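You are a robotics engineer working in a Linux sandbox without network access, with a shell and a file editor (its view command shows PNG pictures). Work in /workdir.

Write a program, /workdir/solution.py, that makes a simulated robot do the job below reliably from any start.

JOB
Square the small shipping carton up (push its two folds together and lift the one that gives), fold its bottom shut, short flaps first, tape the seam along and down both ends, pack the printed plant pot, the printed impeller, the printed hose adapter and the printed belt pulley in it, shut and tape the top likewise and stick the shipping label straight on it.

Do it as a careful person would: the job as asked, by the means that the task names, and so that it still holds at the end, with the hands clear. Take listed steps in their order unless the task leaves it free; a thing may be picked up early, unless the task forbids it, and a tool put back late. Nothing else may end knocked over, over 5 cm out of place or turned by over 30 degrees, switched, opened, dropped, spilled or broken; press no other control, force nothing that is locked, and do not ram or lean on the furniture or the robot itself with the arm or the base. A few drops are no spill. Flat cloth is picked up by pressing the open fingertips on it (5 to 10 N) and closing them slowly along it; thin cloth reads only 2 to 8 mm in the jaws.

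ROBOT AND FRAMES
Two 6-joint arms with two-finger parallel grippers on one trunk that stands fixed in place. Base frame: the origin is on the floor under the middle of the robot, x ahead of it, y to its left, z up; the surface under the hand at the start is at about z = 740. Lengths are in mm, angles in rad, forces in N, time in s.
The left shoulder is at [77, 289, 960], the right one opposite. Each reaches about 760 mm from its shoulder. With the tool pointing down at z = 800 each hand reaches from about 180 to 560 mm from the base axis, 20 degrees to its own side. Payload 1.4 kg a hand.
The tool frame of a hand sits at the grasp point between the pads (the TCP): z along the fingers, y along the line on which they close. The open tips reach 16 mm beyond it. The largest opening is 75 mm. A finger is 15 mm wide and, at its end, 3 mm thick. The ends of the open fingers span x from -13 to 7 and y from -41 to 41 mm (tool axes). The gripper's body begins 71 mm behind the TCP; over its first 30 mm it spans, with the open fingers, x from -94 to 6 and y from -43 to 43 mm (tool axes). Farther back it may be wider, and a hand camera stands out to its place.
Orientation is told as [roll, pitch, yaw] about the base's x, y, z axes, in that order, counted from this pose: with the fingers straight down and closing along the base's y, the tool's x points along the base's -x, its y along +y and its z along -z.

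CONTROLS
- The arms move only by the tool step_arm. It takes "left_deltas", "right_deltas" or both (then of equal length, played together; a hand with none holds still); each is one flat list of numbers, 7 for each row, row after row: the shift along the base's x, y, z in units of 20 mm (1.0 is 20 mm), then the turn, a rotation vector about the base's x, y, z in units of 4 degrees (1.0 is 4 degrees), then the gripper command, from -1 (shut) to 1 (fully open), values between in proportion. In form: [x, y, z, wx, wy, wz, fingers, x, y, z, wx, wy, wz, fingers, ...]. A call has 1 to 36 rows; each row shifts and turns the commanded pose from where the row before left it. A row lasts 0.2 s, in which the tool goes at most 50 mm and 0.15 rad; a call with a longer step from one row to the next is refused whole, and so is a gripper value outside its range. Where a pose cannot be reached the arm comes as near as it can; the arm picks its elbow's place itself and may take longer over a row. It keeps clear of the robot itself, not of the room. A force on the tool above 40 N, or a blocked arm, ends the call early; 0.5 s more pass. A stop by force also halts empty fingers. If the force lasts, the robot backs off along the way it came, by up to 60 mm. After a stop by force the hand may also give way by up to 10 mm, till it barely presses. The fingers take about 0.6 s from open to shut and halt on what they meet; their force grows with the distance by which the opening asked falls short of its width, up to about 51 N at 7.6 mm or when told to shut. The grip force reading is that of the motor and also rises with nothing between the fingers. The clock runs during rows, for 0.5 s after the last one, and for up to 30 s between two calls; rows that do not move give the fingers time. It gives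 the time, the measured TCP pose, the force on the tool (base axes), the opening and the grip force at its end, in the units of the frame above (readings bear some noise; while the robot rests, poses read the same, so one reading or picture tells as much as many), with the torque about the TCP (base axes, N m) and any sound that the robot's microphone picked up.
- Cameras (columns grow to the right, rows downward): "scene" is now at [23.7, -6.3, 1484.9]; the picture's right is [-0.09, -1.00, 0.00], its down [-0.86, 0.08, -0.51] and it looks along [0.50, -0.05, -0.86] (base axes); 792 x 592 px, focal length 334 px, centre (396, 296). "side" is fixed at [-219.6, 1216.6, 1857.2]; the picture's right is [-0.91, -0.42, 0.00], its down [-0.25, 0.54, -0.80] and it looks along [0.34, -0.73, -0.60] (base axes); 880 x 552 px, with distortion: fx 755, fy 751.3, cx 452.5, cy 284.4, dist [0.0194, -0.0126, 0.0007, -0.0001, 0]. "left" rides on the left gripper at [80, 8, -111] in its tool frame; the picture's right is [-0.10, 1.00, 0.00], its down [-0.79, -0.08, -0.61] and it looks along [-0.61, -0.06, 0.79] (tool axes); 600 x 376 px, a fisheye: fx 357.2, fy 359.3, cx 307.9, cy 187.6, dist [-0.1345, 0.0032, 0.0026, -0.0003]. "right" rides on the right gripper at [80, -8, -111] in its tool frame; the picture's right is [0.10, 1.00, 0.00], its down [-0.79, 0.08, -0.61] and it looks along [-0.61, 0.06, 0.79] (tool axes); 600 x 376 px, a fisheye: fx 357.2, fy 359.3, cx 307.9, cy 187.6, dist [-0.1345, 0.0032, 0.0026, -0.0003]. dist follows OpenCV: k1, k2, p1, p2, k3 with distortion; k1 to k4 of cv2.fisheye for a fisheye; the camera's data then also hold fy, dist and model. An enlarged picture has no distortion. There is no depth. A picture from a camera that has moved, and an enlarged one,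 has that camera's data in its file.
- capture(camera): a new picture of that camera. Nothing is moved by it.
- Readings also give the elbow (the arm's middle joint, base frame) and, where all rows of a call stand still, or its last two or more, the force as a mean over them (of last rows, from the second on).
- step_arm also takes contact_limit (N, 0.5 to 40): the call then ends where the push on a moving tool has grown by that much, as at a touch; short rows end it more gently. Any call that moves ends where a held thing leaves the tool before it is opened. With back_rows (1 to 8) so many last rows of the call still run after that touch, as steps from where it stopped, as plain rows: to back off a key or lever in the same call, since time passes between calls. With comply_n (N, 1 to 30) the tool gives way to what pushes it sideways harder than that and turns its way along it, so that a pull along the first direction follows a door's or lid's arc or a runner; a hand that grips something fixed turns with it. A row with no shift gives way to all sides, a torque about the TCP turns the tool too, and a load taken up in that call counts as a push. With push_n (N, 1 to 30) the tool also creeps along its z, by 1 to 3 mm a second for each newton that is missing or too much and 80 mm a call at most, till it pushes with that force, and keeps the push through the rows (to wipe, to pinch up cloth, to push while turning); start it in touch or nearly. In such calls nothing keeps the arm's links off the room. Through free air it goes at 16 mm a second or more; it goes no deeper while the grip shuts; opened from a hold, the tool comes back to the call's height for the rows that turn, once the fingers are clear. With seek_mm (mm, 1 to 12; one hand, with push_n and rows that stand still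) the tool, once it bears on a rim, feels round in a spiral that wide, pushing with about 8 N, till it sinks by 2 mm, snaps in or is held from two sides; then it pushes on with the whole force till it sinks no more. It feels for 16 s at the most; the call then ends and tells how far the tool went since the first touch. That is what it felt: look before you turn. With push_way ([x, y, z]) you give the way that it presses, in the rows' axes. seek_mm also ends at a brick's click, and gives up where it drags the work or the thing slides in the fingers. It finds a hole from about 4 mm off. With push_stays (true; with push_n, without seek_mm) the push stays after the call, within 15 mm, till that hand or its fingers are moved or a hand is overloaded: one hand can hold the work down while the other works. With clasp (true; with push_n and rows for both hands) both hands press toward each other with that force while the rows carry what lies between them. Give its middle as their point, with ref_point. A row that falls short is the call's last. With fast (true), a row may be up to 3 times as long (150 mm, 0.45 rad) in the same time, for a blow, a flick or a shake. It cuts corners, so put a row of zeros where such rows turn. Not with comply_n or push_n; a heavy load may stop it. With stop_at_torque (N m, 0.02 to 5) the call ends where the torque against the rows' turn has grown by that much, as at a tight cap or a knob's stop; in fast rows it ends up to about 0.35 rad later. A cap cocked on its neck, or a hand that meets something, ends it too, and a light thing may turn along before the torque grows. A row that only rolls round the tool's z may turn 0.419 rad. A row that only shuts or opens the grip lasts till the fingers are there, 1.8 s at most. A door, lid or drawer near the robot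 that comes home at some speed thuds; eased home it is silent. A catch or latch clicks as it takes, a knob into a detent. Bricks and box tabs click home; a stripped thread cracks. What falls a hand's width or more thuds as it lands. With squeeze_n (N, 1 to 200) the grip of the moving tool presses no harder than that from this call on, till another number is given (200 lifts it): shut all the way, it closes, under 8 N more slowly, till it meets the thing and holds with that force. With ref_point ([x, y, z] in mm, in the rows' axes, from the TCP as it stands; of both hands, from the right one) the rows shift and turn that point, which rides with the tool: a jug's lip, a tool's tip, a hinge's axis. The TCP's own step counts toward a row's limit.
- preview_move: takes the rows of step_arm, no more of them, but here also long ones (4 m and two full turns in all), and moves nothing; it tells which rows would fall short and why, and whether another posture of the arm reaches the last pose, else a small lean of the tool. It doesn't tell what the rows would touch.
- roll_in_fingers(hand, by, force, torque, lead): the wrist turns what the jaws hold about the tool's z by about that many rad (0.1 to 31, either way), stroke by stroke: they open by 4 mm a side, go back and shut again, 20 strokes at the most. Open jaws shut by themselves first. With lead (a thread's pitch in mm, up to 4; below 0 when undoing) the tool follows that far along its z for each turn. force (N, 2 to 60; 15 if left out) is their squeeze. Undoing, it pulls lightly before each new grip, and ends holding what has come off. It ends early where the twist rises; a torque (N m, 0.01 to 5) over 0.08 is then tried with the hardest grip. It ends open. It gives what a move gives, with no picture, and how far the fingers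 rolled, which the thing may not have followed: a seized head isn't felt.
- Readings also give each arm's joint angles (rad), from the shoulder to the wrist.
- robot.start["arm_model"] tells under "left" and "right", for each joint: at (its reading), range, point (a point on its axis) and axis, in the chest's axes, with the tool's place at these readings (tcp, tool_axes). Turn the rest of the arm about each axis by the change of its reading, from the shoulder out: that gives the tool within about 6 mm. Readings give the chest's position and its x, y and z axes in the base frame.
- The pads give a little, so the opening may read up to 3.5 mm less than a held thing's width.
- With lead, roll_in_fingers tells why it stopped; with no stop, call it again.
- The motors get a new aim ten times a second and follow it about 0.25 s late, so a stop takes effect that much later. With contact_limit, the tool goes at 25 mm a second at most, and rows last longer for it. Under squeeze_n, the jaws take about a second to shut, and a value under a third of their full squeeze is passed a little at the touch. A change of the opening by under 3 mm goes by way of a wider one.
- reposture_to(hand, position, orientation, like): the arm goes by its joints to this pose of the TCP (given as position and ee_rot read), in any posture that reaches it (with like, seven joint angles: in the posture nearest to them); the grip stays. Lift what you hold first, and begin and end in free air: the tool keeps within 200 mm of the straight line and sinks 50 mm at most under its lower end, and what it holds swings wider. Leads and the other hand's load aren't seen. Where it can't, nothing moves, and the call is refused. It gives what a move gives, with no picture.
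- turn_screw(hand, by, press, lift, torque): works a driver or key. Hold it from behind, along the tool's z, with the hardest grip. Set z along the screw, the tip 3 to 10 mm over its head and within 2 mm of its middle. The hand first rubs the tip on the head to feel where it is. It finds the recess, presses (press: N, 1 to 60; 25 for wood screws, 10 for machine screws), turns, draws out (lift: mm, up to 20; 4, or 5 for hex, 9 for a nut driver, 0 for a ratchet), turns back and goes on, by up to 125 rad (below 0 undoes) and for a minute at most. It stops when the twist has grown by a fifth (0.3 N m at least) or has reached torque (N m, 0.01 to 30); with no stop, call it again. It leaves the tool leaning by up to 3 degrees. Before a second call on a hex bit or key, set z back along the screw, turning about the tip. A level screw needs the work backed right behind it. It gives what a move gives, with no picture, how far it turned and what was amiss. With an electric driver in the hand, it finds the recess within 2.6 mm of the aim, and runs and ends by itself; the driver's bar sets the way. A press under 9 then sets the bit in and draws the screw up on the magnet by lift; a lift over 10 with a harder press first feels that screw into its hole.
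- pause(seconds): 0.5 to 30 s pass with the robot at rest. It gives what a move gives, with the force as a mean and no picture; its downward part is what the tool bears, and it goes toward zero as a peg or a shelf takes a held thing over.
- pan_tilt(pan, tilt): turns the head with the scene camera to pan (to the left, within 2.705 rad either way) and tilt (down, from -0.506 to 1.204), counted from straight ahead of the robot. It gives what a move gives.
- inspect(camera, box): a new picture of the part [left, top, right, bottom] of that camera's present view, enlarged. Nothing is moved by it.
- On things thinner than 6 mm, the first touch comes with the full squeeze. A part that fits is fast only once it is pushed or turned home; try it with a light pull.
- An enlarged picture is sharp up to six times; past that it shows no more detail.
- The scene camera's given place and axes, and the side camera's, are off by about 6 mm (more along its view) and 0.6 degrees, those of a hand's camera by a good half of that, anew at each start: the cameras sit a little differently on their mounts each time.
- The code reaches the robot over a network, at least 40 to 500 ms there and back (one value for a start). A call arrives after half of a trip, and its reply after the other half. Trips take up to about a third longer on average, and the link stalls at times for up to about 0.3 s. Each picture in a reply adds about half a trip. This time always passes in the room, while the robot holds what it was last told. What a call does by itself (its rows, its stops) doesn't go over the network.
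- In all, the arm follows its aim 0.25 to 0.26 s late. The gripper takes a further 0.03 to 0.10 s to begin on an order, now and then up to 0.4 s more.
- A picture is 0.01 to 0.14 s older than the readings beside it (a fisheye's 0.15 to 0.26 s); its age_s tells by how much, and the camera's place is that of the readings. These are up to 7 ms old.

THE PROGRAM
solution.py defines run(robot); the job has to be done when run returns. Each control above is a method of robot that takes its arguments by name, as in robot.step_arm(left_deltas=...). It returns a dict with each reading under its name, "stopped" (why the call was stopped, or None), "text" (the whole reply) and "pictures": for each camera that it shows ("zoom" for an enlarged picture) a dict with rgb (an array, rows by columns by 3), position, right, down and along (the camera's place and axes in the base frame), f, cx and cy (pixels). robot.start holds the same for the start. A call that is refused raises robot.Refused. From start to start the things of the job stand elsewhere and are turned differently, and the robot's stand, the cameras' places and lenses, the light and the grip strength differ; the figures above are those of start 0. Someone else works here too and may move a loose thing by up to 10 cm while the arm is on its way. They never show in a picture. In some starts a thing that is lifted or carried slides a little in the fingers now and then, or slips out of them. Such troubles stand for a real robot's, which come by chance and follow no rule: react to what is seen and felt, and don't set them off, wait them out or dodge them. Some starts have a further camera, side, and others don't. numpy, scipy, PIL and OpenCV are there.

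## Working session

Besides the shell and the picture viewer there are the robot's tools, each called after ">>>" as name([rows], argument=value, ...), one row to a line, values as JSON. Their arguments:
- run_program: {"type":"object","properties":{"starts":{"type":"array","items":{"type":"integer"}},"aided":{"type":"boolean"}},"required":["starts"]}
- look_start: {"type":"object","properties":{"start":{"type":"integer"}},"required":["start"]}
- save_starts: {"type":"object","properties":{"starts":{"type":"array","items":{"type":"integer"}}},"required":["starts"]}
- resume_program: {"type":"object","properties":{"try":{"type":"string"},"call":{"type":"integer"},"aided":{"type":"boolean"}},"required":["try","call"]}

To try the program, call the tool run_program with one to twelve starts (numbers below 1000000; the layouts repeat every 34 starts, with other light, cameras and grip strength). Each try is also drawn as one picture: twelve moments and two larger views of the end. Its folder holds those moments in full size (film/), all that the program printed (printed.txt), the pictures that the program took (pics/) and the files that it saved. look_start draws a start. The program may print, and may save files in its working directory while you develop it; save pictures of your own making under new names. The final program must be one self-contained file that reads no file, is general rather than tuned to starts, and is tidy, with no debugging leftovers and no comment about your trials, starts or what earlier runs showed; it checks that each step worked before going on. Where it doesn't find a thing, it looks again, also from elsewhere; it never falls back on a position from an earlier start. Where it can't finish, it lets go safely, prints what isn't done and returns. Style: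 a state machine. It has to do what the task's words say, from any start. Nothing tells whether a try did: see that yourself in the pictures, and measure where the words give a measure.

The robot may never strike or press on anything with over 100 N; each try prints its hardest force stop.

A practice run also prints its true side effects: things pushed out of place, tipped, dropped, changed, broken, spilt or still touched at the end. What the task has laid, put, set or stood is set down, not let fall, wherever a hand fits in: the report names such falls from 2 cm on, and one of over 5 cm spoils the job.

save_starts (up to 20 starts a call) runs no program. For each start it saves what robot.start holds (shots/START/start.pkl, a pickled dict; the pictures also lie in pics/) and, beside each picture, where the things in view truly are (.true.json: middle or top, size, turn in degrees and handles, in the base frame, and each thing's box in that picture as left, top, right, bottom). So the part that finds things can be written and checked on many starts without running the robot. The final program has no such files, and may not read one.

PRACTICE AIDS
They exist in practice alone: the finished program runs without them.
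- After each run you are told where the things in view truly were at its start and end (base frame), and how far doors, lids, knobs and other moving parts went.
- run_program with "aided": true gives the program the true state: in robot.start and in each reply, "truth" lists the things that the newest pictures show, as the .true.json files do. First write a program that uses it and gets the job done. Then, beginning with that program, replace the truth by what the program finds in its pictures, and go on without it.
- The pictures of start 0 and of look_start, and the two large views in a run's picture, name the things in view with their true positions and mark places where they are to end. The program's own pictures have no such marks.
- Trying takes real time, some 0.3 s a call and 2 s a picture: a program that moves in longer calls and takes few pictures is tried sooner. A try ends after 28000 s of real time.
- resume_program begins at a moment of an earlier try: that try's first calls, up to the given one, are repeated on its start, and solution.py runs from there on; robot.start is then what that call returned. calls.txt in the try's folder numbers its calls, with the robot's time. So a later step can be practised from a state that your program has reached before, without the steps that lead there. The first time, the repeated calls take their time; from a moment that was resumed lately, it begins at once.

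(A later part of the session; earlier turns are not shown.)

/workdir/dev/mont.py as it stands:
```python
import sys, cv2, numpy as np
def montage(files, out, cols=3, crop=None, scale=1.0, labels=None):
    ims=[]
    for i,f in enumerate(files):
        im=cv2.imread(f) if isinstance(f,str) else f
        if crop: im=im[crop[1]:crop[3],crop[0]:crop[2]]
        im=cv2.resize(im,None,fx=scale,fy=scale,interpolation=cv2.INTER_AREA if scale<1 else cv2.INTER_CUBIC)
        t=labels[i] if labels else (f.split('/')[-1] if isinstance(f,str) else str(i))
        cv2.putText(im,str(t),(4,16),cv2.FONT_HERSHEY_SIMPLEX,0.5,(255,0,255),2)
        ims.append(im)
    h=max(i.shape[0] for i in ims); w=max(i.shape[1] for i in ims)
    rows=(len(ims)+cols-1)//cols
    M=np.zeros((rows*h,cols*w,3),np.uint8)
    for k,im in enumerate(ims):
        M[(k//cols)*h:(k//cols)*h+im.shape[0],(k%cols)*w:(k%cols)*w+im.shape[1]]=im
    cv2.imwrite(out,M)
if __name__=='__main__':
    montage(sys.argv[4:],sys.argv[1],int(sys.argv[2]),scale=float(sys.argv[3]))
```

View /workdir/view/a.png

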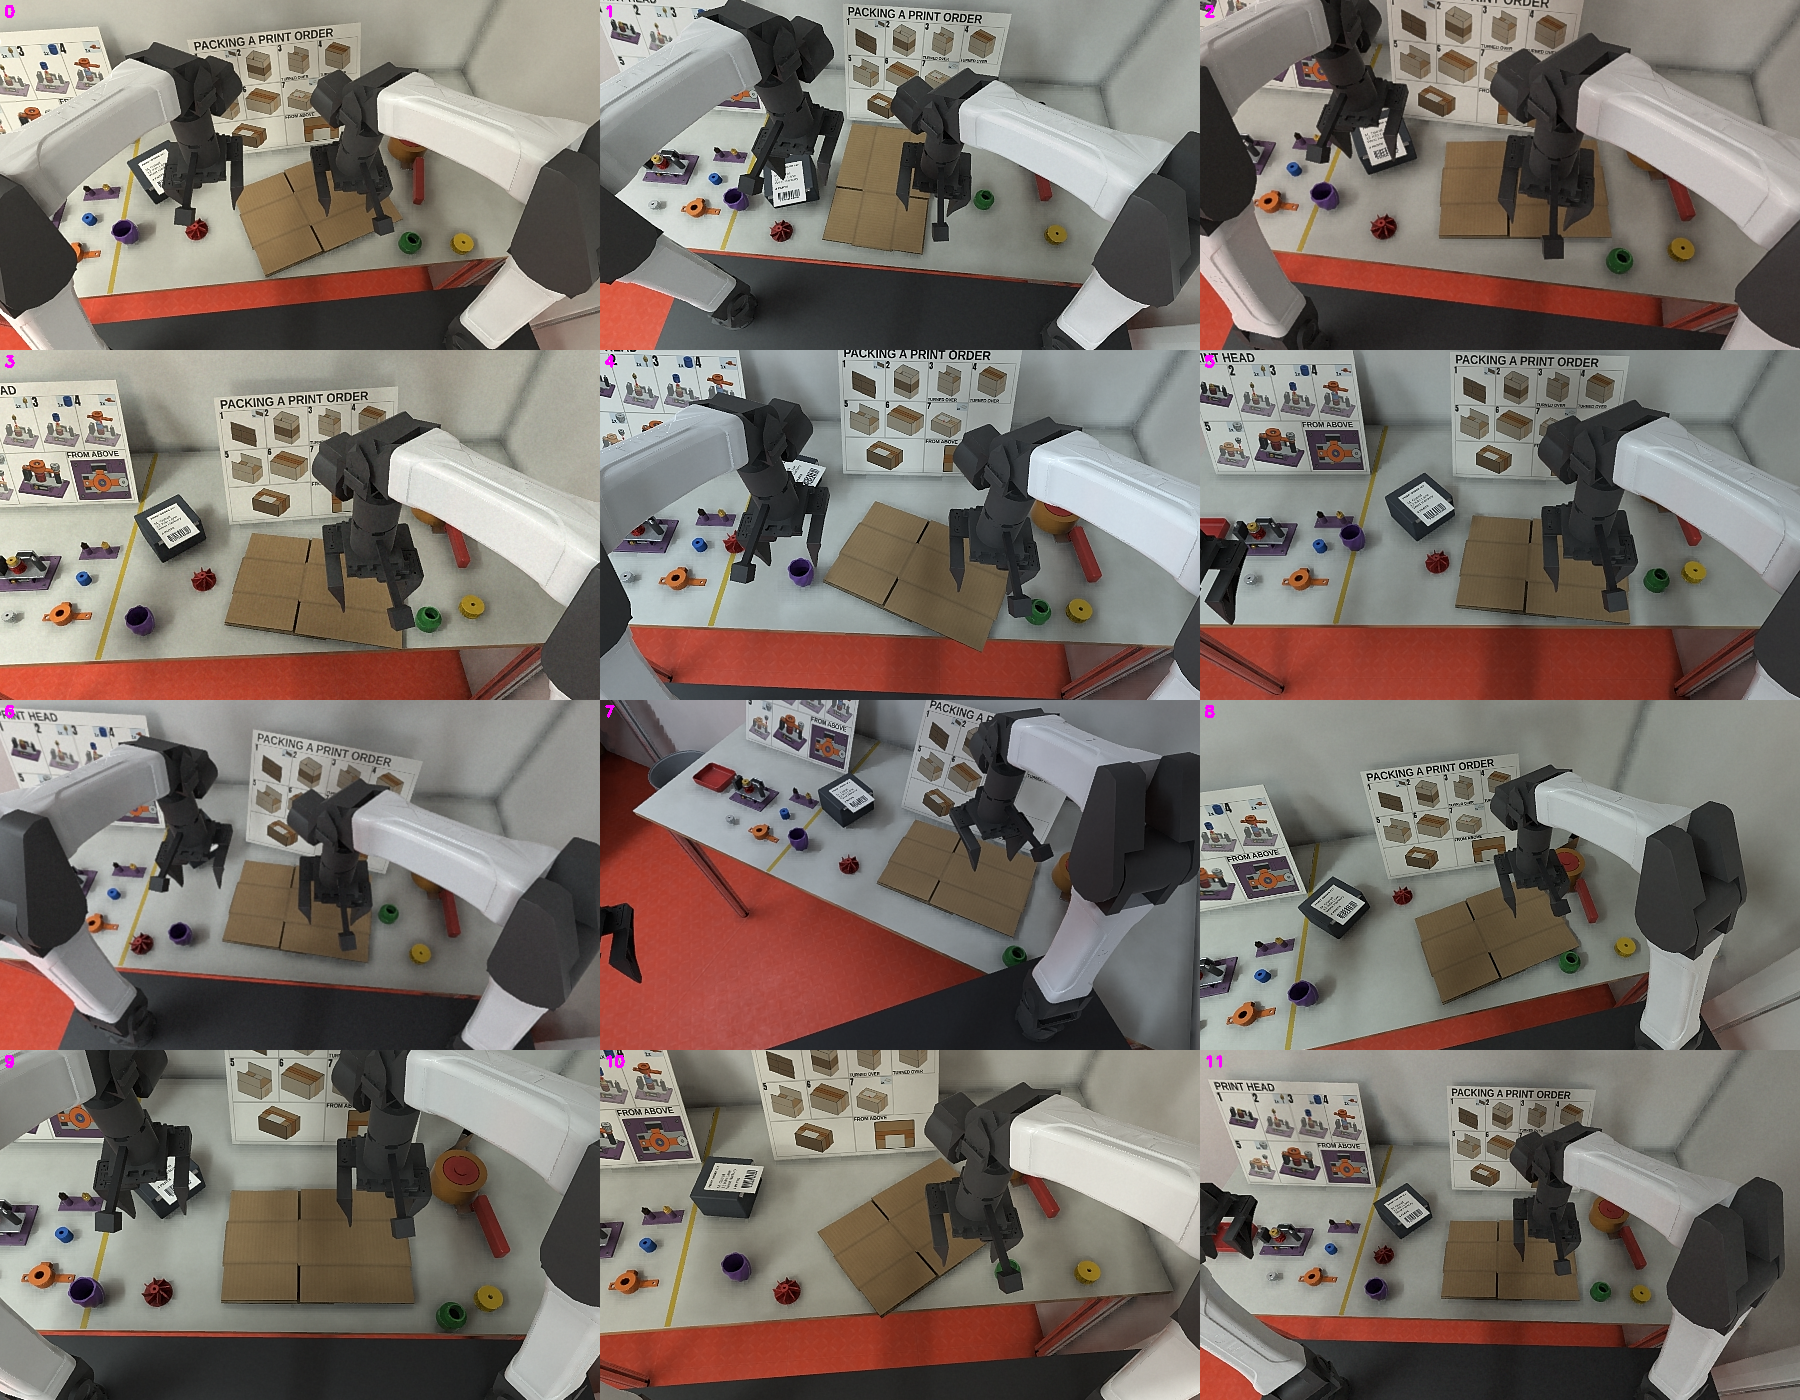

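```bash
cd /workdir; python3 -c "
import sys; sys.path.insert(0,'dev')
from mont import *
montage([f'shots/{s}/pics/000_scene.png' for s in range(12,34)],'view/a.png',4,crop=(100,100,700,450),scale=0.75,labels=list(range(12,34)))
"
cat > dev/truth0.py <<'E'
import json,glob,pickle
for s in range(34):
    seen={}
    for f in sorted(glob.glob(f'/workdir/shots/{s}/pics/*.true.json')):
        for t in json.load(open(f))['things']: seen.setdefault(t['name'],t)
    d=pickle.load(open(f'/workdir/shots/{s}/start.pkl','rb'))
    def g(n):
        t=seen.get(n)
        if not t: return '-'
        c=t.get('centre',t.get('top'))
        return '(%4d,%4d)'%(c[0],c[1])+(' %4d'%t['yaw'] if 'printed' not in n else '')
    print('%2d'%s,'box',g('small shipping carton inside'),'pot',g('printed plant pot'),'imp',g('printed impeller'),'hose',g('printed hose adapter'),'pul',g('printed belt pulley'),'lab',g('shipping label'),'L',[int(v) for v in d['left_position']],'R',[int(v) for v in d['right_position']], d['chest position'][2], [n for n in seen if 'tape' in n])
E
python3 dev/truth0.py
```

```text
 0 box ( 364, -34)  -72 pot ( 387, 366) imp ( 389, 205) hose ( 301,-304) pul ( 286,-426) lab ( 524, 278)  -57 L [316, 111, 982] R [304, -137, 955] 959.9 []
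 1 box ( 347,  25)   -3 pot ( 328, 434) imp ( 262, 307) hose ( 394,-203) pul ( 313,-378) lab ( 364, 294)  -72 L [277, 184, 1015] R [266, -50, 955] 960.0 []
 2 box ( 410,  63)  -83 pot ( 372, 417) imp ( 326, 281) hose ( 308,-216) pul ( 347,-343) lab ( 501, 313)  -60 L [374, 265, 954] R [270, -37, 983] 960.2 []
 3 box ( 476,  24) -102 pot ( 420, 312) imp ( 529, 199) hose ( 406,-279) pul ( 431,-377) lab ( 636, 269)  -54 L [315, 535, 955] R [314, -110, 990] 960.0 []
 4 box ( 445,  47) -114 pot ( 419, 220) imp ( 504, 391) hose ( 356,-278) pul ( 362,-364) lab ( 663, 262)  -16 L [342, 190, 955] R [307, -127, 954] 960.0 []
 5 box ( 459, -21)  -96 pot ( 554, 340) imp ( 500, 142) hose ( 450,-344) pul ( 471,-431) lab ( 618, 170)  -47 L [270, 454, 953] R [309, -123, 984] 959.9 []
 6 box ( 356,  94)  -95 pot ( 284, 305) imp ( 260, 405) hose ( 389,-214) pul ( 286,-284) lab ( 550, 304)  -46 L [328, 217, 954] R [268, -46, 954] 960.0 []
 7 box ( 487,-267) -134 pot ( 695,  33) imp ( 581, -79) hose ( 204,-374) pul ( 158,-466) lab ( 765,-141)  -66 L [313, 356, 954] R [346, -335, 954] 959.8 []
 8 box ( 380, -34)  -79 pot ( 364, 359) imp ( 611, 130) hose ( 311,-262) pul ( 319,-412) lab ( 567, 278)  -43 L [331, 518, 954] R [358, -164, 954] 960.0 []
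 9 box ( 335,  35)  -90 pot ( 262, 386) imp ( 272, 264) hose ( 229,-287) pul ( 264,-362) lab ( 492, 257)  -45 L [332, 212, 954] R [315, -110, 954] 960.0 []
10 box ( 412, -32)  -58 pot ( 410, 309) imp ( 358, 207) hose ( 365,-257) pul ( 350,-423) lab ( 613, 323)  -10 L [326, 525, 956] R [301, -139, 955] 960.1 []
11 box ( 385,  35)  -90 pot ( 314, 305) imp ( 428, 319) hose ( 330,-281) pul ( 325,-386) lab ( 542, 257)  -45 L [305, 551, 955] R [319, -94, 954] 959.9 []
12 box ( 402,  87)  -88 pot ( 481, 465) imp ( 414, 333) hose ( 433,-208) pul ( 403,-368) lab ( 600, 331)  -46 L [271, 578, 955] R [267, -48, 978] 960.0 []
13 box ( 394,  13)  -80 pot ( 398, 216) imp ( 641, -32) hose ( 408,-299) pul ( 387,-452) lab ( 581, 215)  -23 L [269, 451, 987] R [341, -196, 954] 960.0 []
14 box ( 462,  49)  -78 pot ( 425, 374) imp ( 378, 241) hose ( 444,-263) pul ( 408,-430) lab ( 545, 311)  -74 L [293, 161, 1001] R [321, -98, 954] 960.1 []
15 box ( 435,  85)  -90 pot ( 341, 229) imp ( 431, 282) hose ( 349,-258) pul ( 324,-354) lab ( 592, 307)  -45 L [322, 226, 1007] R [262, -75, 984] 959.8 []
16 box ( 472,  84) -101 pot ( 428, 347) imp ( 437, 246) hose ( 360,-237) pul ( 372,-363) lab ( 573, 331)  -36 L [289, 566, 955] R [322, -84, 954] 960.1 []
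17 box ( 432,  97)  -98 pot ( 361, 273) imp ( 660,  44) hose ( 352,-256) pul ( 336,-368) lab ( 598, 307)  -72 L [324, 225, 998] R [257, -88, 993] 960.0 []
18 box ( 475,  79) -107 pot ( 477, 252) imp ( 330, 293) hose ( 352,-212) pul ( 385,-379) lab ( 592, 307)  -45 L [350, 247, 954] R [324, -77, 954] 960.0 []
19 box ( 447, 103) -124 pot ( 427, 298) imp ( 476, 411) hose ( 337,-349) pul ( 387,-463) lab ( 575, 345)  -73 L [288, 567, 956] R [260, -76, 1004] 960.1 []
20 box ( 409, -59) -119 pot ( 331, 324) imp ( 445, 156) hose ( 323,-382) pul ( 313,-454) lab ( 601, 238)  -37 L [277, 438, 953] R [297, -152, 1014] 960.1 []
21 box ( 385,  35)  -90 pot ( 374, 238) imp ( 607,  79) hose ( 350,-300) pul ( 330,-470) lab ( 542, 257)  -45 L [354, 170, 954] R [308, -130, 979] 960.1 []
22 box ( 421,  23)  -66 pot ( 586, 282) imp ( 455, 256) hose ( 480,-288) pul ( 510,-374) lab ( 714, 262)  -10 L [314, 542, 956] R [305, -133, 955] 959.8 []
23 box ( 485, 135)  -90 pot ( 489, 470) imp ( 428, 348) hose ( 440,-166) pul ( 398,-336) lab ( 642, 357)  -45 L [213, 512, 1016] R [268, -43, 954] 960.2 []
24 box ( 474,  64)  -98 pot ( 391, 275) imp ( 478, 306) hose ( 429,-217) pul ( 391,-346) lab ( 666, 308)  -15 L [327, 221, 955] R [324, -77, 954] 960.0 []
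25 box ( 402, -81)  -84 pot ( 392, 285) imp ( 353, 138) hose ( 292,-353) pul ( 299,-479) lab ( 535, 197)  -77 L [356, 479, 954] R [365, -271, 954] 959.9 []
26 box ( 474,  50)  -93 pot ( 489, 355) imp ( 524, 216) hose ( 419,-270) pul ( 456,-442) lab ( 664, 250)  -40 L [351, 177, 954] R [319, -96, 954] 960.2 []
27 box ( 460,  51)  -70 pot ( 436, 275) imp ( 541, 264) hose ( 397,-218) pul ( 378,-327) lab ( 712, 318)  -66 L [321, 229, 955] R [259, -86, 990] 960.0 []
28 box ( 340,  94)  -77 pot ( 390, 374) imp ( 305, 277) hose ( 370,-257) pul ( 317,-397) lab ( 544, 269)   -9 L [281, 179, 1015] R [271, -32, 954] 960.0 []
29 box ( 363,  24)  -96 pot ( 310, 241) imp ( 427, 212) hose ( 334,-298) pul ( 320,-457) lab ( 600, 269)  -28 L [259, 470, 982] R [304, -137, 975] 959.9 []
30 box ( 456,  47)  -92 pot ( 660, 181) imp ( 442, 273) hose ( 331,-218) pul ( 346,-390) lab ( 592, 307)  -45 L [284, 174, 1016] R [313, -114, 979] 959.9 ['red tape gun']
31 box ( 439,  98)  -80 pot ( 435, 426) imp ( 597, 308) hose ( 422,-204) pul ( 439,-329) lab ( 714, 372)  -83 L [272, 579, 956] R [268, -48, 1001] 960.0 []
32 box ( 485,  85)  -90 pot ( 456, 413) imp ( 458, 316) hose ( 439,-221) pul ( 422,-345) lab ( 642, 307)  -45 L [282, 569, 954] R [267, -54, 954] 960.1 []
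33 box ( 378,   1) -106 pot ( 387, 293) imp ( 388, 194) hose ( 340,-305) pul ( 306,-462) lab ( 581, 305)  -28 L [263, 466, 983] R [314, -111, 954] 960.2 []
```

View /workdir/view/a.png

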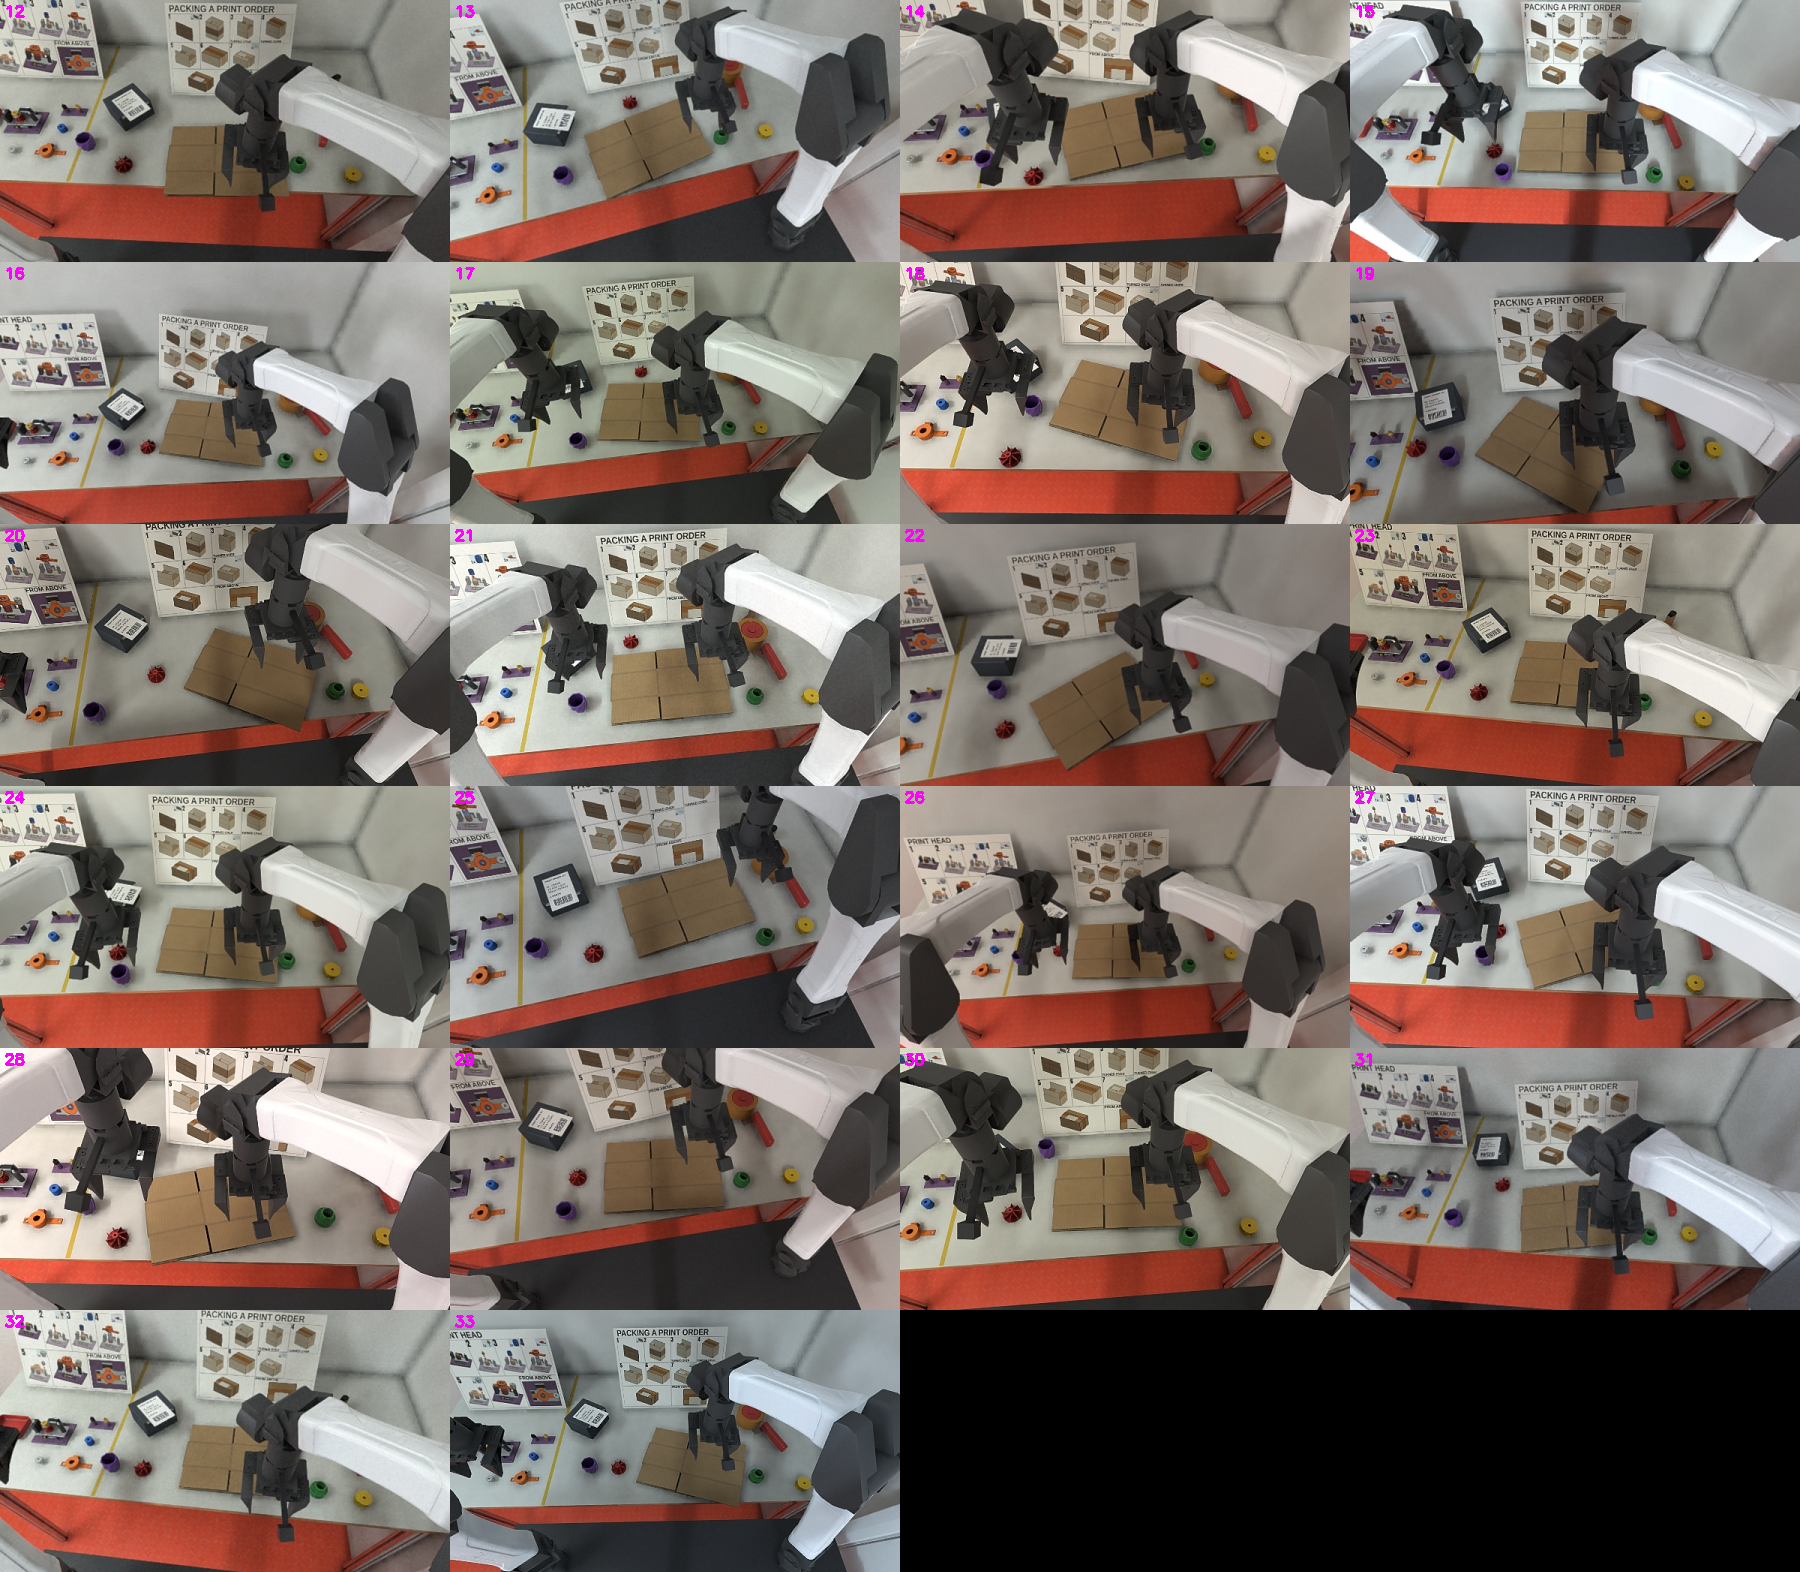

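```bash
cd /workdir; cat > solution.py <<'E'
import numpy as np, json, time
from PIL import Image
from scipy.spatial.transform import Rotation as Ro
def save(r,name):
    for c,p in r['pictures'].items():
        Image.fromarray(p['rgb']).save(f'{name}_{c}.png')
        print(name,c,p['rgb'].shape,{k:v for k,v in p.items() if k!='rgb'})
def run(robot):
    s=robot.start
    print(dir(robot))
    L=np.array(s['left_position']);R=np.array(s['right_position'])
    n=14
    dl=(np.array([200,520,1050])-L)/n/20; dr=(np.array([150,-480,1100])-R)/n/20
    r=robot.step_arm(left_deltas=(list(dl)+[0,0,0,1])*n,right_deltas=(list(dr)+[0,0,0,1])*n)
    print(r['text']); print(r.keys()); print(r['pictures'].keys())
    print(json.dumps(r.get('truth')))
    r=robot.capture(camera='scene'); save(r,'a'); print(r['text']); print(json.dumps(r.get('truth')))
    p=r['pictures']['scene']
    def px(P,p):
        d=np.array(P)-p['position']; z=d@p['along']
        return p['cx']+p['f']*(d@p['right'])/z,p['cy']+p['f']*(d@p['down'])/z
    for name,P,h in [('poster',(700,0,850),110),('gun',(480,-290,770),66),('feeder',(510,270,790),50),('box',(380,0,745),120)]:
        u,v=px(P,p)
        r=robot.inspect(camera='scene',box=[int(u-h),int(v-h*.75),int(u+h),int(v+h*.75)]); save(r,name)
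    print(r['text'])
    r=robot.capture(camera='side'); save(r,'a')
    p=r['pictures']['side']
    for name,P,h in [('sposter',(700,0,850),110),('sgun',(480,-290,770),70),('sfeeder',(510,270,790),70),('sbox',(380,0,745),100)]:
        u,v=px(P,p)
        r=robot.inspect(camera='side',box=[int(u-h),int(v-h*.75),int(u+h),int(v+h*.75)]); save(r,name)
    r=robot.preview_move(right_deltas=[30,0,-10,0,0,0,1]); print(r)
E
```

```text
(no output)
```

>>> run_program(starts=[9], aided=true)

```text
start 9: the program ran to its end; ended at 6 s after 12 calls; force stops 0; side effects: none; picture: runs/003_start9/film.png
truly, at the start (base frame, mm): small shipping carton middle [380.0, 35.0, 742.0], turned -90.0 degrees; printed plant pot middle [262.0, 386.0, 764.0], turned -70.0 degrees; small shipping carton inside top [335.0, 35.0, 818.0], turned -90.0 degrees; printed impeller middle [272.0, 264.0, 753.0], turned -128.0 degrees; printed hose adapter middle [229.0, -287.0, 759.0], turned 144.0 degrees; printed belt pulley middle [264.0, -362.0, 751.0], turned -97.0 degrees; shipping label middle [492.0, 257.0, 815.0], turned -45.0 degrees; small shipping carton back bottom flap middle [291.0, -115.0, 751.0], turned to 0.0 degrees (shut 90.0, open 0.0); small shipping carton back wall middle [380.0, -115.0, 751.0], turned to 178.0 degrees (shut 90.0, open 0.0); small shipping carton back top flap middle [469.0, -115.0, 751.0], turned to 0.0 degrees (shut 90.0, open 0.0); small shipping carton left bottom flap middle [295.0, 70.0, 748.0], turned to 0.0 degrees (shut 90.0, open 0.0); small shipping carton left wall middle [380.0, 70.0, 748.0], turned to 2.0 degrees (shut 90.0, open 0.0); label feeder middle [511.0, 276.0, 777.0], turned -45.0 degrees; small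 shipping carton front bottom flap middle [291.0, 35.0, 742.0], turned to 0.0 degrees (shut 90.0, open 0.0); small shipping carton left top flap middle [465.0, 70.0, 748.0], turned to 0.0 degrees (shut 90.0, open 0.0); small shipping carton front top flap middle [469.0, 35.0, 742.0], turned to 0.0 degrees (shut 90.0, open 0.0)
truly, at the end (base frame, mm): small shipping carton middle [380.0, 35.0, 742.0], turned -90.0 degrees; printed plant pot middle [262.0, 386.0, 764.0], turned -70.0 degrees; small shipping carton inside top [335.0, 35.0, 818.0], turned -90.0 degrees; printed impeller middle [272.0, 264.0, 753.0], turned -128.0 degrees; printed hose adapter middle [229.0, -287.0, 759.0], turned 144.0 degrees; printed belt pulley middle [264.0, -362.0, 751.0], turned -97.0 degrees; shipping label middle [492.0, 257.0, 815.0], turned -45.0 degrees; cooling duct middle [305.0, 482.0, 750.0], turned -90.0 degrees; silicone heater cover middle [390.0, 470.0, 751.0], turned -90.0 degrees; new nozzle middle [470.0, 436.0, 764.0], turned -90.0 degrees; small shipping carton right bottom flap middle [295.0, -150.0, 744.0], turned to -0.0 degrees (shut 90.0, open 0.0); clogged nozzle middle [470.0, 484.0, 764.0], turned -90.0 degrees; steel thumb nut middle [300.0, 600.0, 749.0], turned -90.0 degrees; small shipping carton back bottom flap middle [291.0, -115.0, 751.0], turned to 0.0 degrees (shut 90.0, open 0.0); small shipping carton right wall middle [380.0, -150.0, 744.0], turned to 2.0 degrees (shut 90.0, open 0.0); label feeder middle [511.0, 276.0, 777.0], turned -45.0 degrees
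truly, parts that move: small shipping carton back bottom flap turns from 90 (shut) to 0 (open) degrees: 0 at the start, 0 to 0 on the way, 0 at the end; small shipping carton back wall turns from 90 (shut) to 0 (open) degrees: 178 at the start, 178 to 178 on the way, 178 at the end; small shipping carton back top flap turns from 90 (shut) to 0 (open) degrees: 0 at the start, 0 to 0 on the way, 0 at the end; small shipping carton left bottom flap turns from 90 (shut) to 0 (open) degrees: 0 at the start, 0 to 0 on the way, 0 at the end; small shipping carton left wall turns from 90 (shut) to 0 (open) degrees: 2 at the start, 2 to 2 on the way, 2 at the end; small shipping carton front bottom flap turns from 90 (shut) to 0 (open) degrees: 0 at the start, 0 to 0 on the way, 0 at the end; small shipping carton left top flap turns from 90 (shut) to 0 (open) degrees: 0 at the start, 0 to 0 on the way, 0 at the end; small shipping carton front top flap turns from 90 (shut) to 0 (open) degrees: 0 at the start, 0 to 0 on the way, 0 at the end
, 742.0], 'size': [220.0, 101.0, 4.0], 'yaw': -90.0, 'tilt': 0, 'foot_top_z': [740.0, 743.0]}, {'name': 'printed plant pot', 'centre': [262.0, 386.0, 764.0], 'size': [52.0, 52.0, 48.0], 'yaw': -70.0, 'tilt': 0, 'foot_top_z': [740.0, 788.0]}, {'name': 'small shipping carton inside', 'top': [335.0, 35.0, 818.0], 'size': [208.0, 138.0], 'yaw': -90.0}, {'name': 'printed impeller', 'centre': [272.0, 264.0, 753.0], 'size': [54.0, 54.0, 26.0], 'yaw': -128.0, 'tilt': 0, 'foot_top_z': [740.0, 766.0]}, {'name': 'printed hose adapter', 'centre': [229.0, -287.0, 759.0], 'size': [50.0, 50.0, 38.0], 'yaw': 144.0, 'tilt': 0, 'foot_top_z': [740.0, 778.0]}, {'name': 'printed belt pulley', 'centre': [264.0, -362.0, 751.0], 'size': [46.0, 46.0, 22.0], 'yaw': -97.0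, 'tilt': 0, 'foot_top_z': [740.0, 762.0]}, {'name': 'shipping label', 'centre': [492.0, 257.0, 815.0], 'size': [76.0, 114.0, 0.0], 'yaw': -45.0, 'tilt': 0, 'foot_top_z': [814.0, 816.0]}, {'name': 'cooling duct', 'centre': [305.0, 482.0, 750.0], 'size': [101.0, 51.0, 20.0], 'yaw': -90.0, 'tilt': 0, 'foot_top_z': [740.0, 760.0]}, {'name': 'silicone heater cover', 'centre': [390.0, 470.0, 751.0], 'size': [26.0, 26.0, 23.0], 'yaw': -90.0, 'tilt': 0, 'foot_top_z': [740.0, 763.0]}, {'name': 'new nozzle', 'centre': [470.0, 436.0, 764.0], 'size': [15.0, 15.0, 40.0], 'yaw': -90.0, 'tilt': 0, 'foot_top_z': [744.0, 784.0]}, {'name': 'small shipping carton right bottom flap', 'centre': [295.0, -150.0, 744.0], 'handles': [[265.0, -126.0, 744.0]], 'moves': 'turns', 'axis': [0.0, 1.0, -0.03], 'pivot': [333.0, -150.0, 744.0], 'now': -0.0, 'shut_open': [90.0, 0.0]}, {'name': 'clogged nozzle', 'centre': [470.0, 484.0, 764.0], 'size': [15.0, 15.0, 40.0], 'yaw': -90.0, 'tilt': 0, 'foot_top_z': [744.0, 784.0]}, {'name': 'steel thumb nut', 'centre': [300.0, 600.0, 749.0], 'size': [24.0, 24.0, 19.0], 'yaw': -90.0, 'tilt': 0, 'foot_top_z': [740.0, 759.0]}, {'name': 'small shipping carton back bottom flap', 'centre': [291.0, -115.0, 751.0], 'handles': [[261.0, -151.0, 751.0]], 'moves': 'turns', 'axis': [0.0, -1.0, 0.0], 'pivot': [329.0, -115.0, 751.0], 'now': 0.0, 'shut_open': [90.0, 0.0]}, {'name': 'small shipping carton right wall', 'centre': [380.0, -150.0, 744.0], 'moves': 'turns', 'axis': [-1.0, 0.0, 0.0], 'pivot': [380.0, -75.0, 743.0], 'now': 2.0, 'shut_open': [90.0, 0.0]}, {'name': 'label feeder', 'centre': [511.0, 276.0, 777.0], 'size': [120.0, 118.0, 75.0], 'yaw': -45.0, 'tilt': 0, 'foot_top_z': [740.0, 815.0]}], 'pictures': {}}
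```

```bash
cd /workdir; ls -R runs/003_start9; head -c 5000 runs/003_start9/printed.txt; cat runs/003_start9/calls.txt
```

```text
runs/003_start9:
a_scene.png
a_side.png
box_zoom.png
calls.txt
feeder_zoom.png
film
film.png
gun_zoom.png
pics
poster_zoom.png
printed.txt
sbox_zoom.png
sfeeder_zoom.png
sgun_zoom.png
solution.py
sposter_zoom.png

runs/003_start9/film:
00_0s.png
01_0s.png
02_0s.png
03_2s.png
04_2s.png
05_2s.png
06_2s.png
07_2s.png
08_2s.png
09_6s.png
10_6s.png
11_6s.png

runs/003_start9/pics:
000_left.json
000_left.png
000_right.json
000_right.png
000_scene.json
000_scene.png
000_side.json
000_side.png
002_scene.json
002_scene.png
003_zoom.json
003_zoom.png
004_zoom.json
004_zoom.png
005_zoom.json
005_zoom.png
006_zoom.json
006_zoom.png
007_side.json
007_side.png
008_zoom.json
008_zoom.png
009_zoom.json
009_zoom.png
010_zoom.json
010_zoom.png
011_zoom.json
011_zoom.png
['Refused', '__class__', '__delattr__', '__dict__', '__dir__', '__doc__', '__eq__', '__firstlineno__', '__format__', '__ge__', '__getattr__', '__getattribute__', '__getstate__', '__gt__', '__hash__', '__init__', '__init_subclass__', '__le__', '__lt__', '__module__', '__ne__', '__new__', '__reduce__', '__reduce_ex__', '__repr__', '__setattr__', '__sizeof__', '__static_attributes__', '__str__', '__subclasshook__', '__weakref__', '_answer', '_n', 'start']
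time_s: 2.2
left_position: [259.7, 388.6, 1007.4]
left_ee_rot: [0.005, 0.01, 0.0]
left_wrist_force: [-0.8, -1.3, -2.3]
left_torque: [0.07, -0.04, 0.07]
left_gripper_width: 74.9
left_finger_force: 0.1
left_joint angles: [-0.342, -0.037, 0.0, 1.756, 1.433, 1.58, -0.342]
left_elbow: [70.1, 302.9, 1223.9]
right_position: [231.6, -303.3, 1029.1]
right_ee_rot: [-0.007, -0.006, 0.004]
right_wrist_force: [1.5, 0.5, 0.8]
right_torque: [-0.1, -0.06, -0.04]
right_gripper_width: 74.9
right_finger_force: 0.0
right_joint angles: [-0.009, -0.201, 0.0, 1.808, 1.529, 1.578, -0.014]
right_elbow: [27.0, -300.0, 1219.0]
right hand out of reach, approached as far as the arm can: row 8 (row 8: joint 4 at its end (1 is at the shoulder); short by 25.0 mm and 0.0 rad)
left joints allow a turn about the tool's z of: [1.745, -2.618]
right joints allow a turn about the tool's z of: [0.698, -0.698]
chest position: [0.0, 0.1, 960.0]
chest axes: [[1.0, 0.0, 0.0], [0.0, 1.0, 0.0], [0.0, 0.0, 1.0]]
head pan, tilt: [0.012, 1.107]
dict_keys(['stopped', 'text', 'time_s', 'left_position', 'left_ee_rot', 'left_wrist_force', 'left_torque', 'left_gripper_width', 'left_finger_force', 'left_joint angles', 'left_elbow', 'right_position', 'right_ee_rot', 'right_wrist_force', 'right_torque', 'right_gripper_width', 'right_finger_force', 'right_joint angles', 'right_elbow', 'right hand out of reach, approached as far as the arm can', "left joints allow a turn about the tool's z of", "right joints allow a turn about the tool's z of", 'chest position', 'chest axes', 'head pan, tilt', 'truth', 'pictures'])
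dict_keys([])
[{"name": "small shipping carton", "centre": [380.0, 35.0, 742.0], "size": [220.0, 101.0, 4.0], "yaw": -90.0, "tilt": 0, "foot_top_z": [740.0, 743.0]}, {"name": "printed plant pot", "centre": [262.0, 386.0, 764.0], "size": [52.0, 52.0, 48.0], "yaw": -70.0, "tilt": 0, "foot_top_z": [740.0, 788.0]}, {"name": "small shipping carton inside", "top": [335.0, 35.0, 818.0], "size": [208.0, 138.0], "yaw": -90.0}, {"name": "printed impeller", "centre": [272.0, 264.0, 753.0], "size": [54.0, 54.0, 26.0], "yaw": -128.0, "tilt": 0, "foot_top_z": [740.0, 766.0]}, {"name": "printed hose adapter", "centre": [229.0, -287.0, 759.0], "size": [50.0, 50.0, 38.0], "yaw": 144.0, "tilt": 0, "foot_top_z": [740.0, 778.0]}, {"name": "printed belt pulley", "centre": [264.0, -362.0, 751.0], "size": [46.0, 46.0, 22.0], "yaw": -97.0, "tilt": 0, "foot_top_z": [740.0, 762.0]}, {"name": "shipping label", "centre": [492.0, 257.0, 815.0], "size": [76.0, 114.0, 0.0], "yaw": -45.0, "tilt": 0, "foot_top_z": [814.0, 816.0]}, {"name": "cooling duct", "centre": [305.0, 482.0, 750.0], "size": [101.0, 51.0, 20.0], "yaw": -90.0, "tilt": 0, "foot_top_z": [740.0, 760.0]}, {"name": "silicone heater cover", "centre": [390.0, 470.0, 751.0], "size": [26.0, 26.0, 23.0], "yaw": -90.0, "tilt": 0, "foot_top_z": [740.0, 763.0]}, {"name": "new nozzle", "centre": [470.0, 436.0, 764.0], "size": [15.0, 15.0, 40.0], "yaw": -90.0, "tilt": 0, "foot_top_z": [744.0, 784.0]}, {"name": "clogged nozzle", "centre": [470.0, 484.0, 764.0], "size": [15.0, 15.0, 40.0], "yaw": -90.0, "tilt": 0, "foot_top_z": [744.0, 784.0]}, {"name": "steel thumb nut", "centre": [300.0, 600.0, 749.0], "size": [24.0, 24.0, 19.0], "yaw": -90.0, "tilt": 0, "foot_top_z": [740.0, 759.0]}, {"name": "small shipping carton back bottom flap", "centre": [291.0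, -115.0, 751.0], "handles": [[261.0, -151.0, 751.0]], "moves": "turns", "axis": [0.0, -1.0, 0.0], "pivot": [329.0, -115.0, 751.0], "now": 0.0, "shut_open": [90.0, 0.0]}, {"name": "label feeder", "centre": [511.0, 276.0, 777.0], "size": [120.0, 118.0, 75.0], "yaw": -45.0, "tilt": 0, "foot_top_z": [740.0, 815.0]}, {"name": "small shipping carton back wall", "centre": [380.0, -115.0, 751.0], "moves": "turns", "axis": [-1.0, 0.0, 0.0], "pivot": [380.0, -225.0, 749.0], "now": 178.0, "shut_open": [90.0, 0.0]}, {"name": "red tape gun", "centre": [494.0, -356.0, 769.0], "size": [307.0, 125.0, 58.0], "yaw": 10.0, "tilt": 0, "foot_top_z": [740.0, 798.0], "handles": [[405.0, -389.0, 769.0]]}]
a scene (592, 792, 3) {'position': array([1.9200e+01, 8.0000e-01, 1.4805e+03]), 'right': array([ 0.0122, -0.9999,  0.    ]), 'down': array([-0.8941, -0.0109, -0.4477]), 'along': array([ 0.4477,  0.0055, -0.8942]), 'f': 399.6, 'cx': 396.0, 'cy': 296.0, 'age_s': 0.018}
taken
[{"name": "small shipping carton", "centre": [380.0, 35.0, 742.0], "size": [220.0, 101.0, 4.0], "yaw": -90.0, "tilt": 0, "foot_top_z": [740.0, 743.0]}, {"name": "printed plant pot", "centre1 2.2 s step_arm
2 2.2 s capture
3 2.6 s inspect
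4 3.0 s inspect
5 3.4 s inspect
6 3.8 s inspect
7 4.2 s capture
8 4.6 s inspect
9 4.9 s inspect
10 5.4 s inspect
11 5.8 s inspect
12 6.2 s preview_move
```

```bash
cd /workdir; python3 dev/mont.py view/a.png 2 1 runs/003_start9/{poster,gun,feeder,box}_zoom.png;  python3 dev/mont.py view/b.png 2 1 runs/003_start9/s{poster,gun,feeder,box}_zoom.png; grep -n -A3 "^poster\|^sbox" runs/003_start9/printed.txt | cut -c1-700
```

```text
31:poster zoom (592, 792, 3) {'position': array([1.9200e+01, 8.0000e-01, 1.4805e+03]), 'right': array([ 0.0122, -0.9999,  0.    ]), 'down': array([-0.8941, -0.0109, -0.4477]), 'along': array([ 0.4477,  0.0055, -0.8942]), 'f': 1433.7, 'cx': 381.6, 'cy': 836.0, 'age_s': 0.035}
32-gun zoom (592, 792, 3) {'position': array([1.9200e+01, 8.0000e-01, 1.4805e+03]), 'right': array([ 0.0122, -0.9999,  0.    ]), 'down': array([-0.8941, -0.0109, -0.4477]), 'along': array([ 0.4477,  0.0055, -0.8942]), 'f': 2389.6, 'cx': -441.2, 'cy': 556.1, 'age_s': 0.034}
33-feeder zoom (592, 792, 3) {'position': array([1.9200e+01, 8.0000e-01, 1.4805e+03]), 'right': array([ 0.0122, -0.9999,  0.    ]), 'down': array([-0.8941, -0.0109, -0.4477]), 'along': array([ 0.4477,  0.0055, -0.8942]), 'f': 3154.2, 'cx': 1390.6, 'cy': 797.2, 'age_s': 0.024}
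34-box zoom (592, 792, 3) {'position': array([1.9200e+01, 8.0000e-01, 1.4805e+03]), 'right': array([ 0.0122, -0.9999,  0.    ]), 'down': array([-0.8941, -0.0109, -0.4477]), 'along': array([ 0.4477,  0.0055, -0.8942]), 'f': 1314.3, 'cx': 389.4, 'cy': 286.1, 'age_s': 0.036}
--
40:sbox zoom (548, 880, 3) {'position': array([ 711.9, -352.6, 1630.4]), 'right': array([0.6016, 0.7988, 0.    ]), 'down': array([ 0.6677, -0.5029, -0.5489]), 'along': array([-0.4384,  0.3302, -0.8359]), 'f': 1900.2, 'cx': 285.4, 'cy': 111.3, 'age_s': 0.096}
41-{'stopped': None, 'text': 'right hand would fall short: row 1 (row 1: joint 4 at its end (1 is at the shoulder); short by 358.0 mm and 0.0 rad; no clear posture reaches the last pose from here)', 'right hand would fall short': 'row 1 (row 1: joint 4 at its end (1 is at the shoulder); short by 358.0 mm and 0.0 rad; no clear posture reaches the last pose from here)', 'truth': [{'name': 'small shipping carton', 'centre': [380.0, 35.0, 742.0], 'size': [220.0, 101.0, 4.0], 'yaw': -90.0, 'tilt': 0, 'foot_top_z': [740.0, 743.0]}, {'name': 'printed plant pot', 'centre': [262.0, 386.0, 764.0], 'size': [52.0, 52.0, 48.0], 'yaw': -70.0, 'tilt': 0, 'foot_top_z': [740.0, 788.0]}, {'name': 'small shipp
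```

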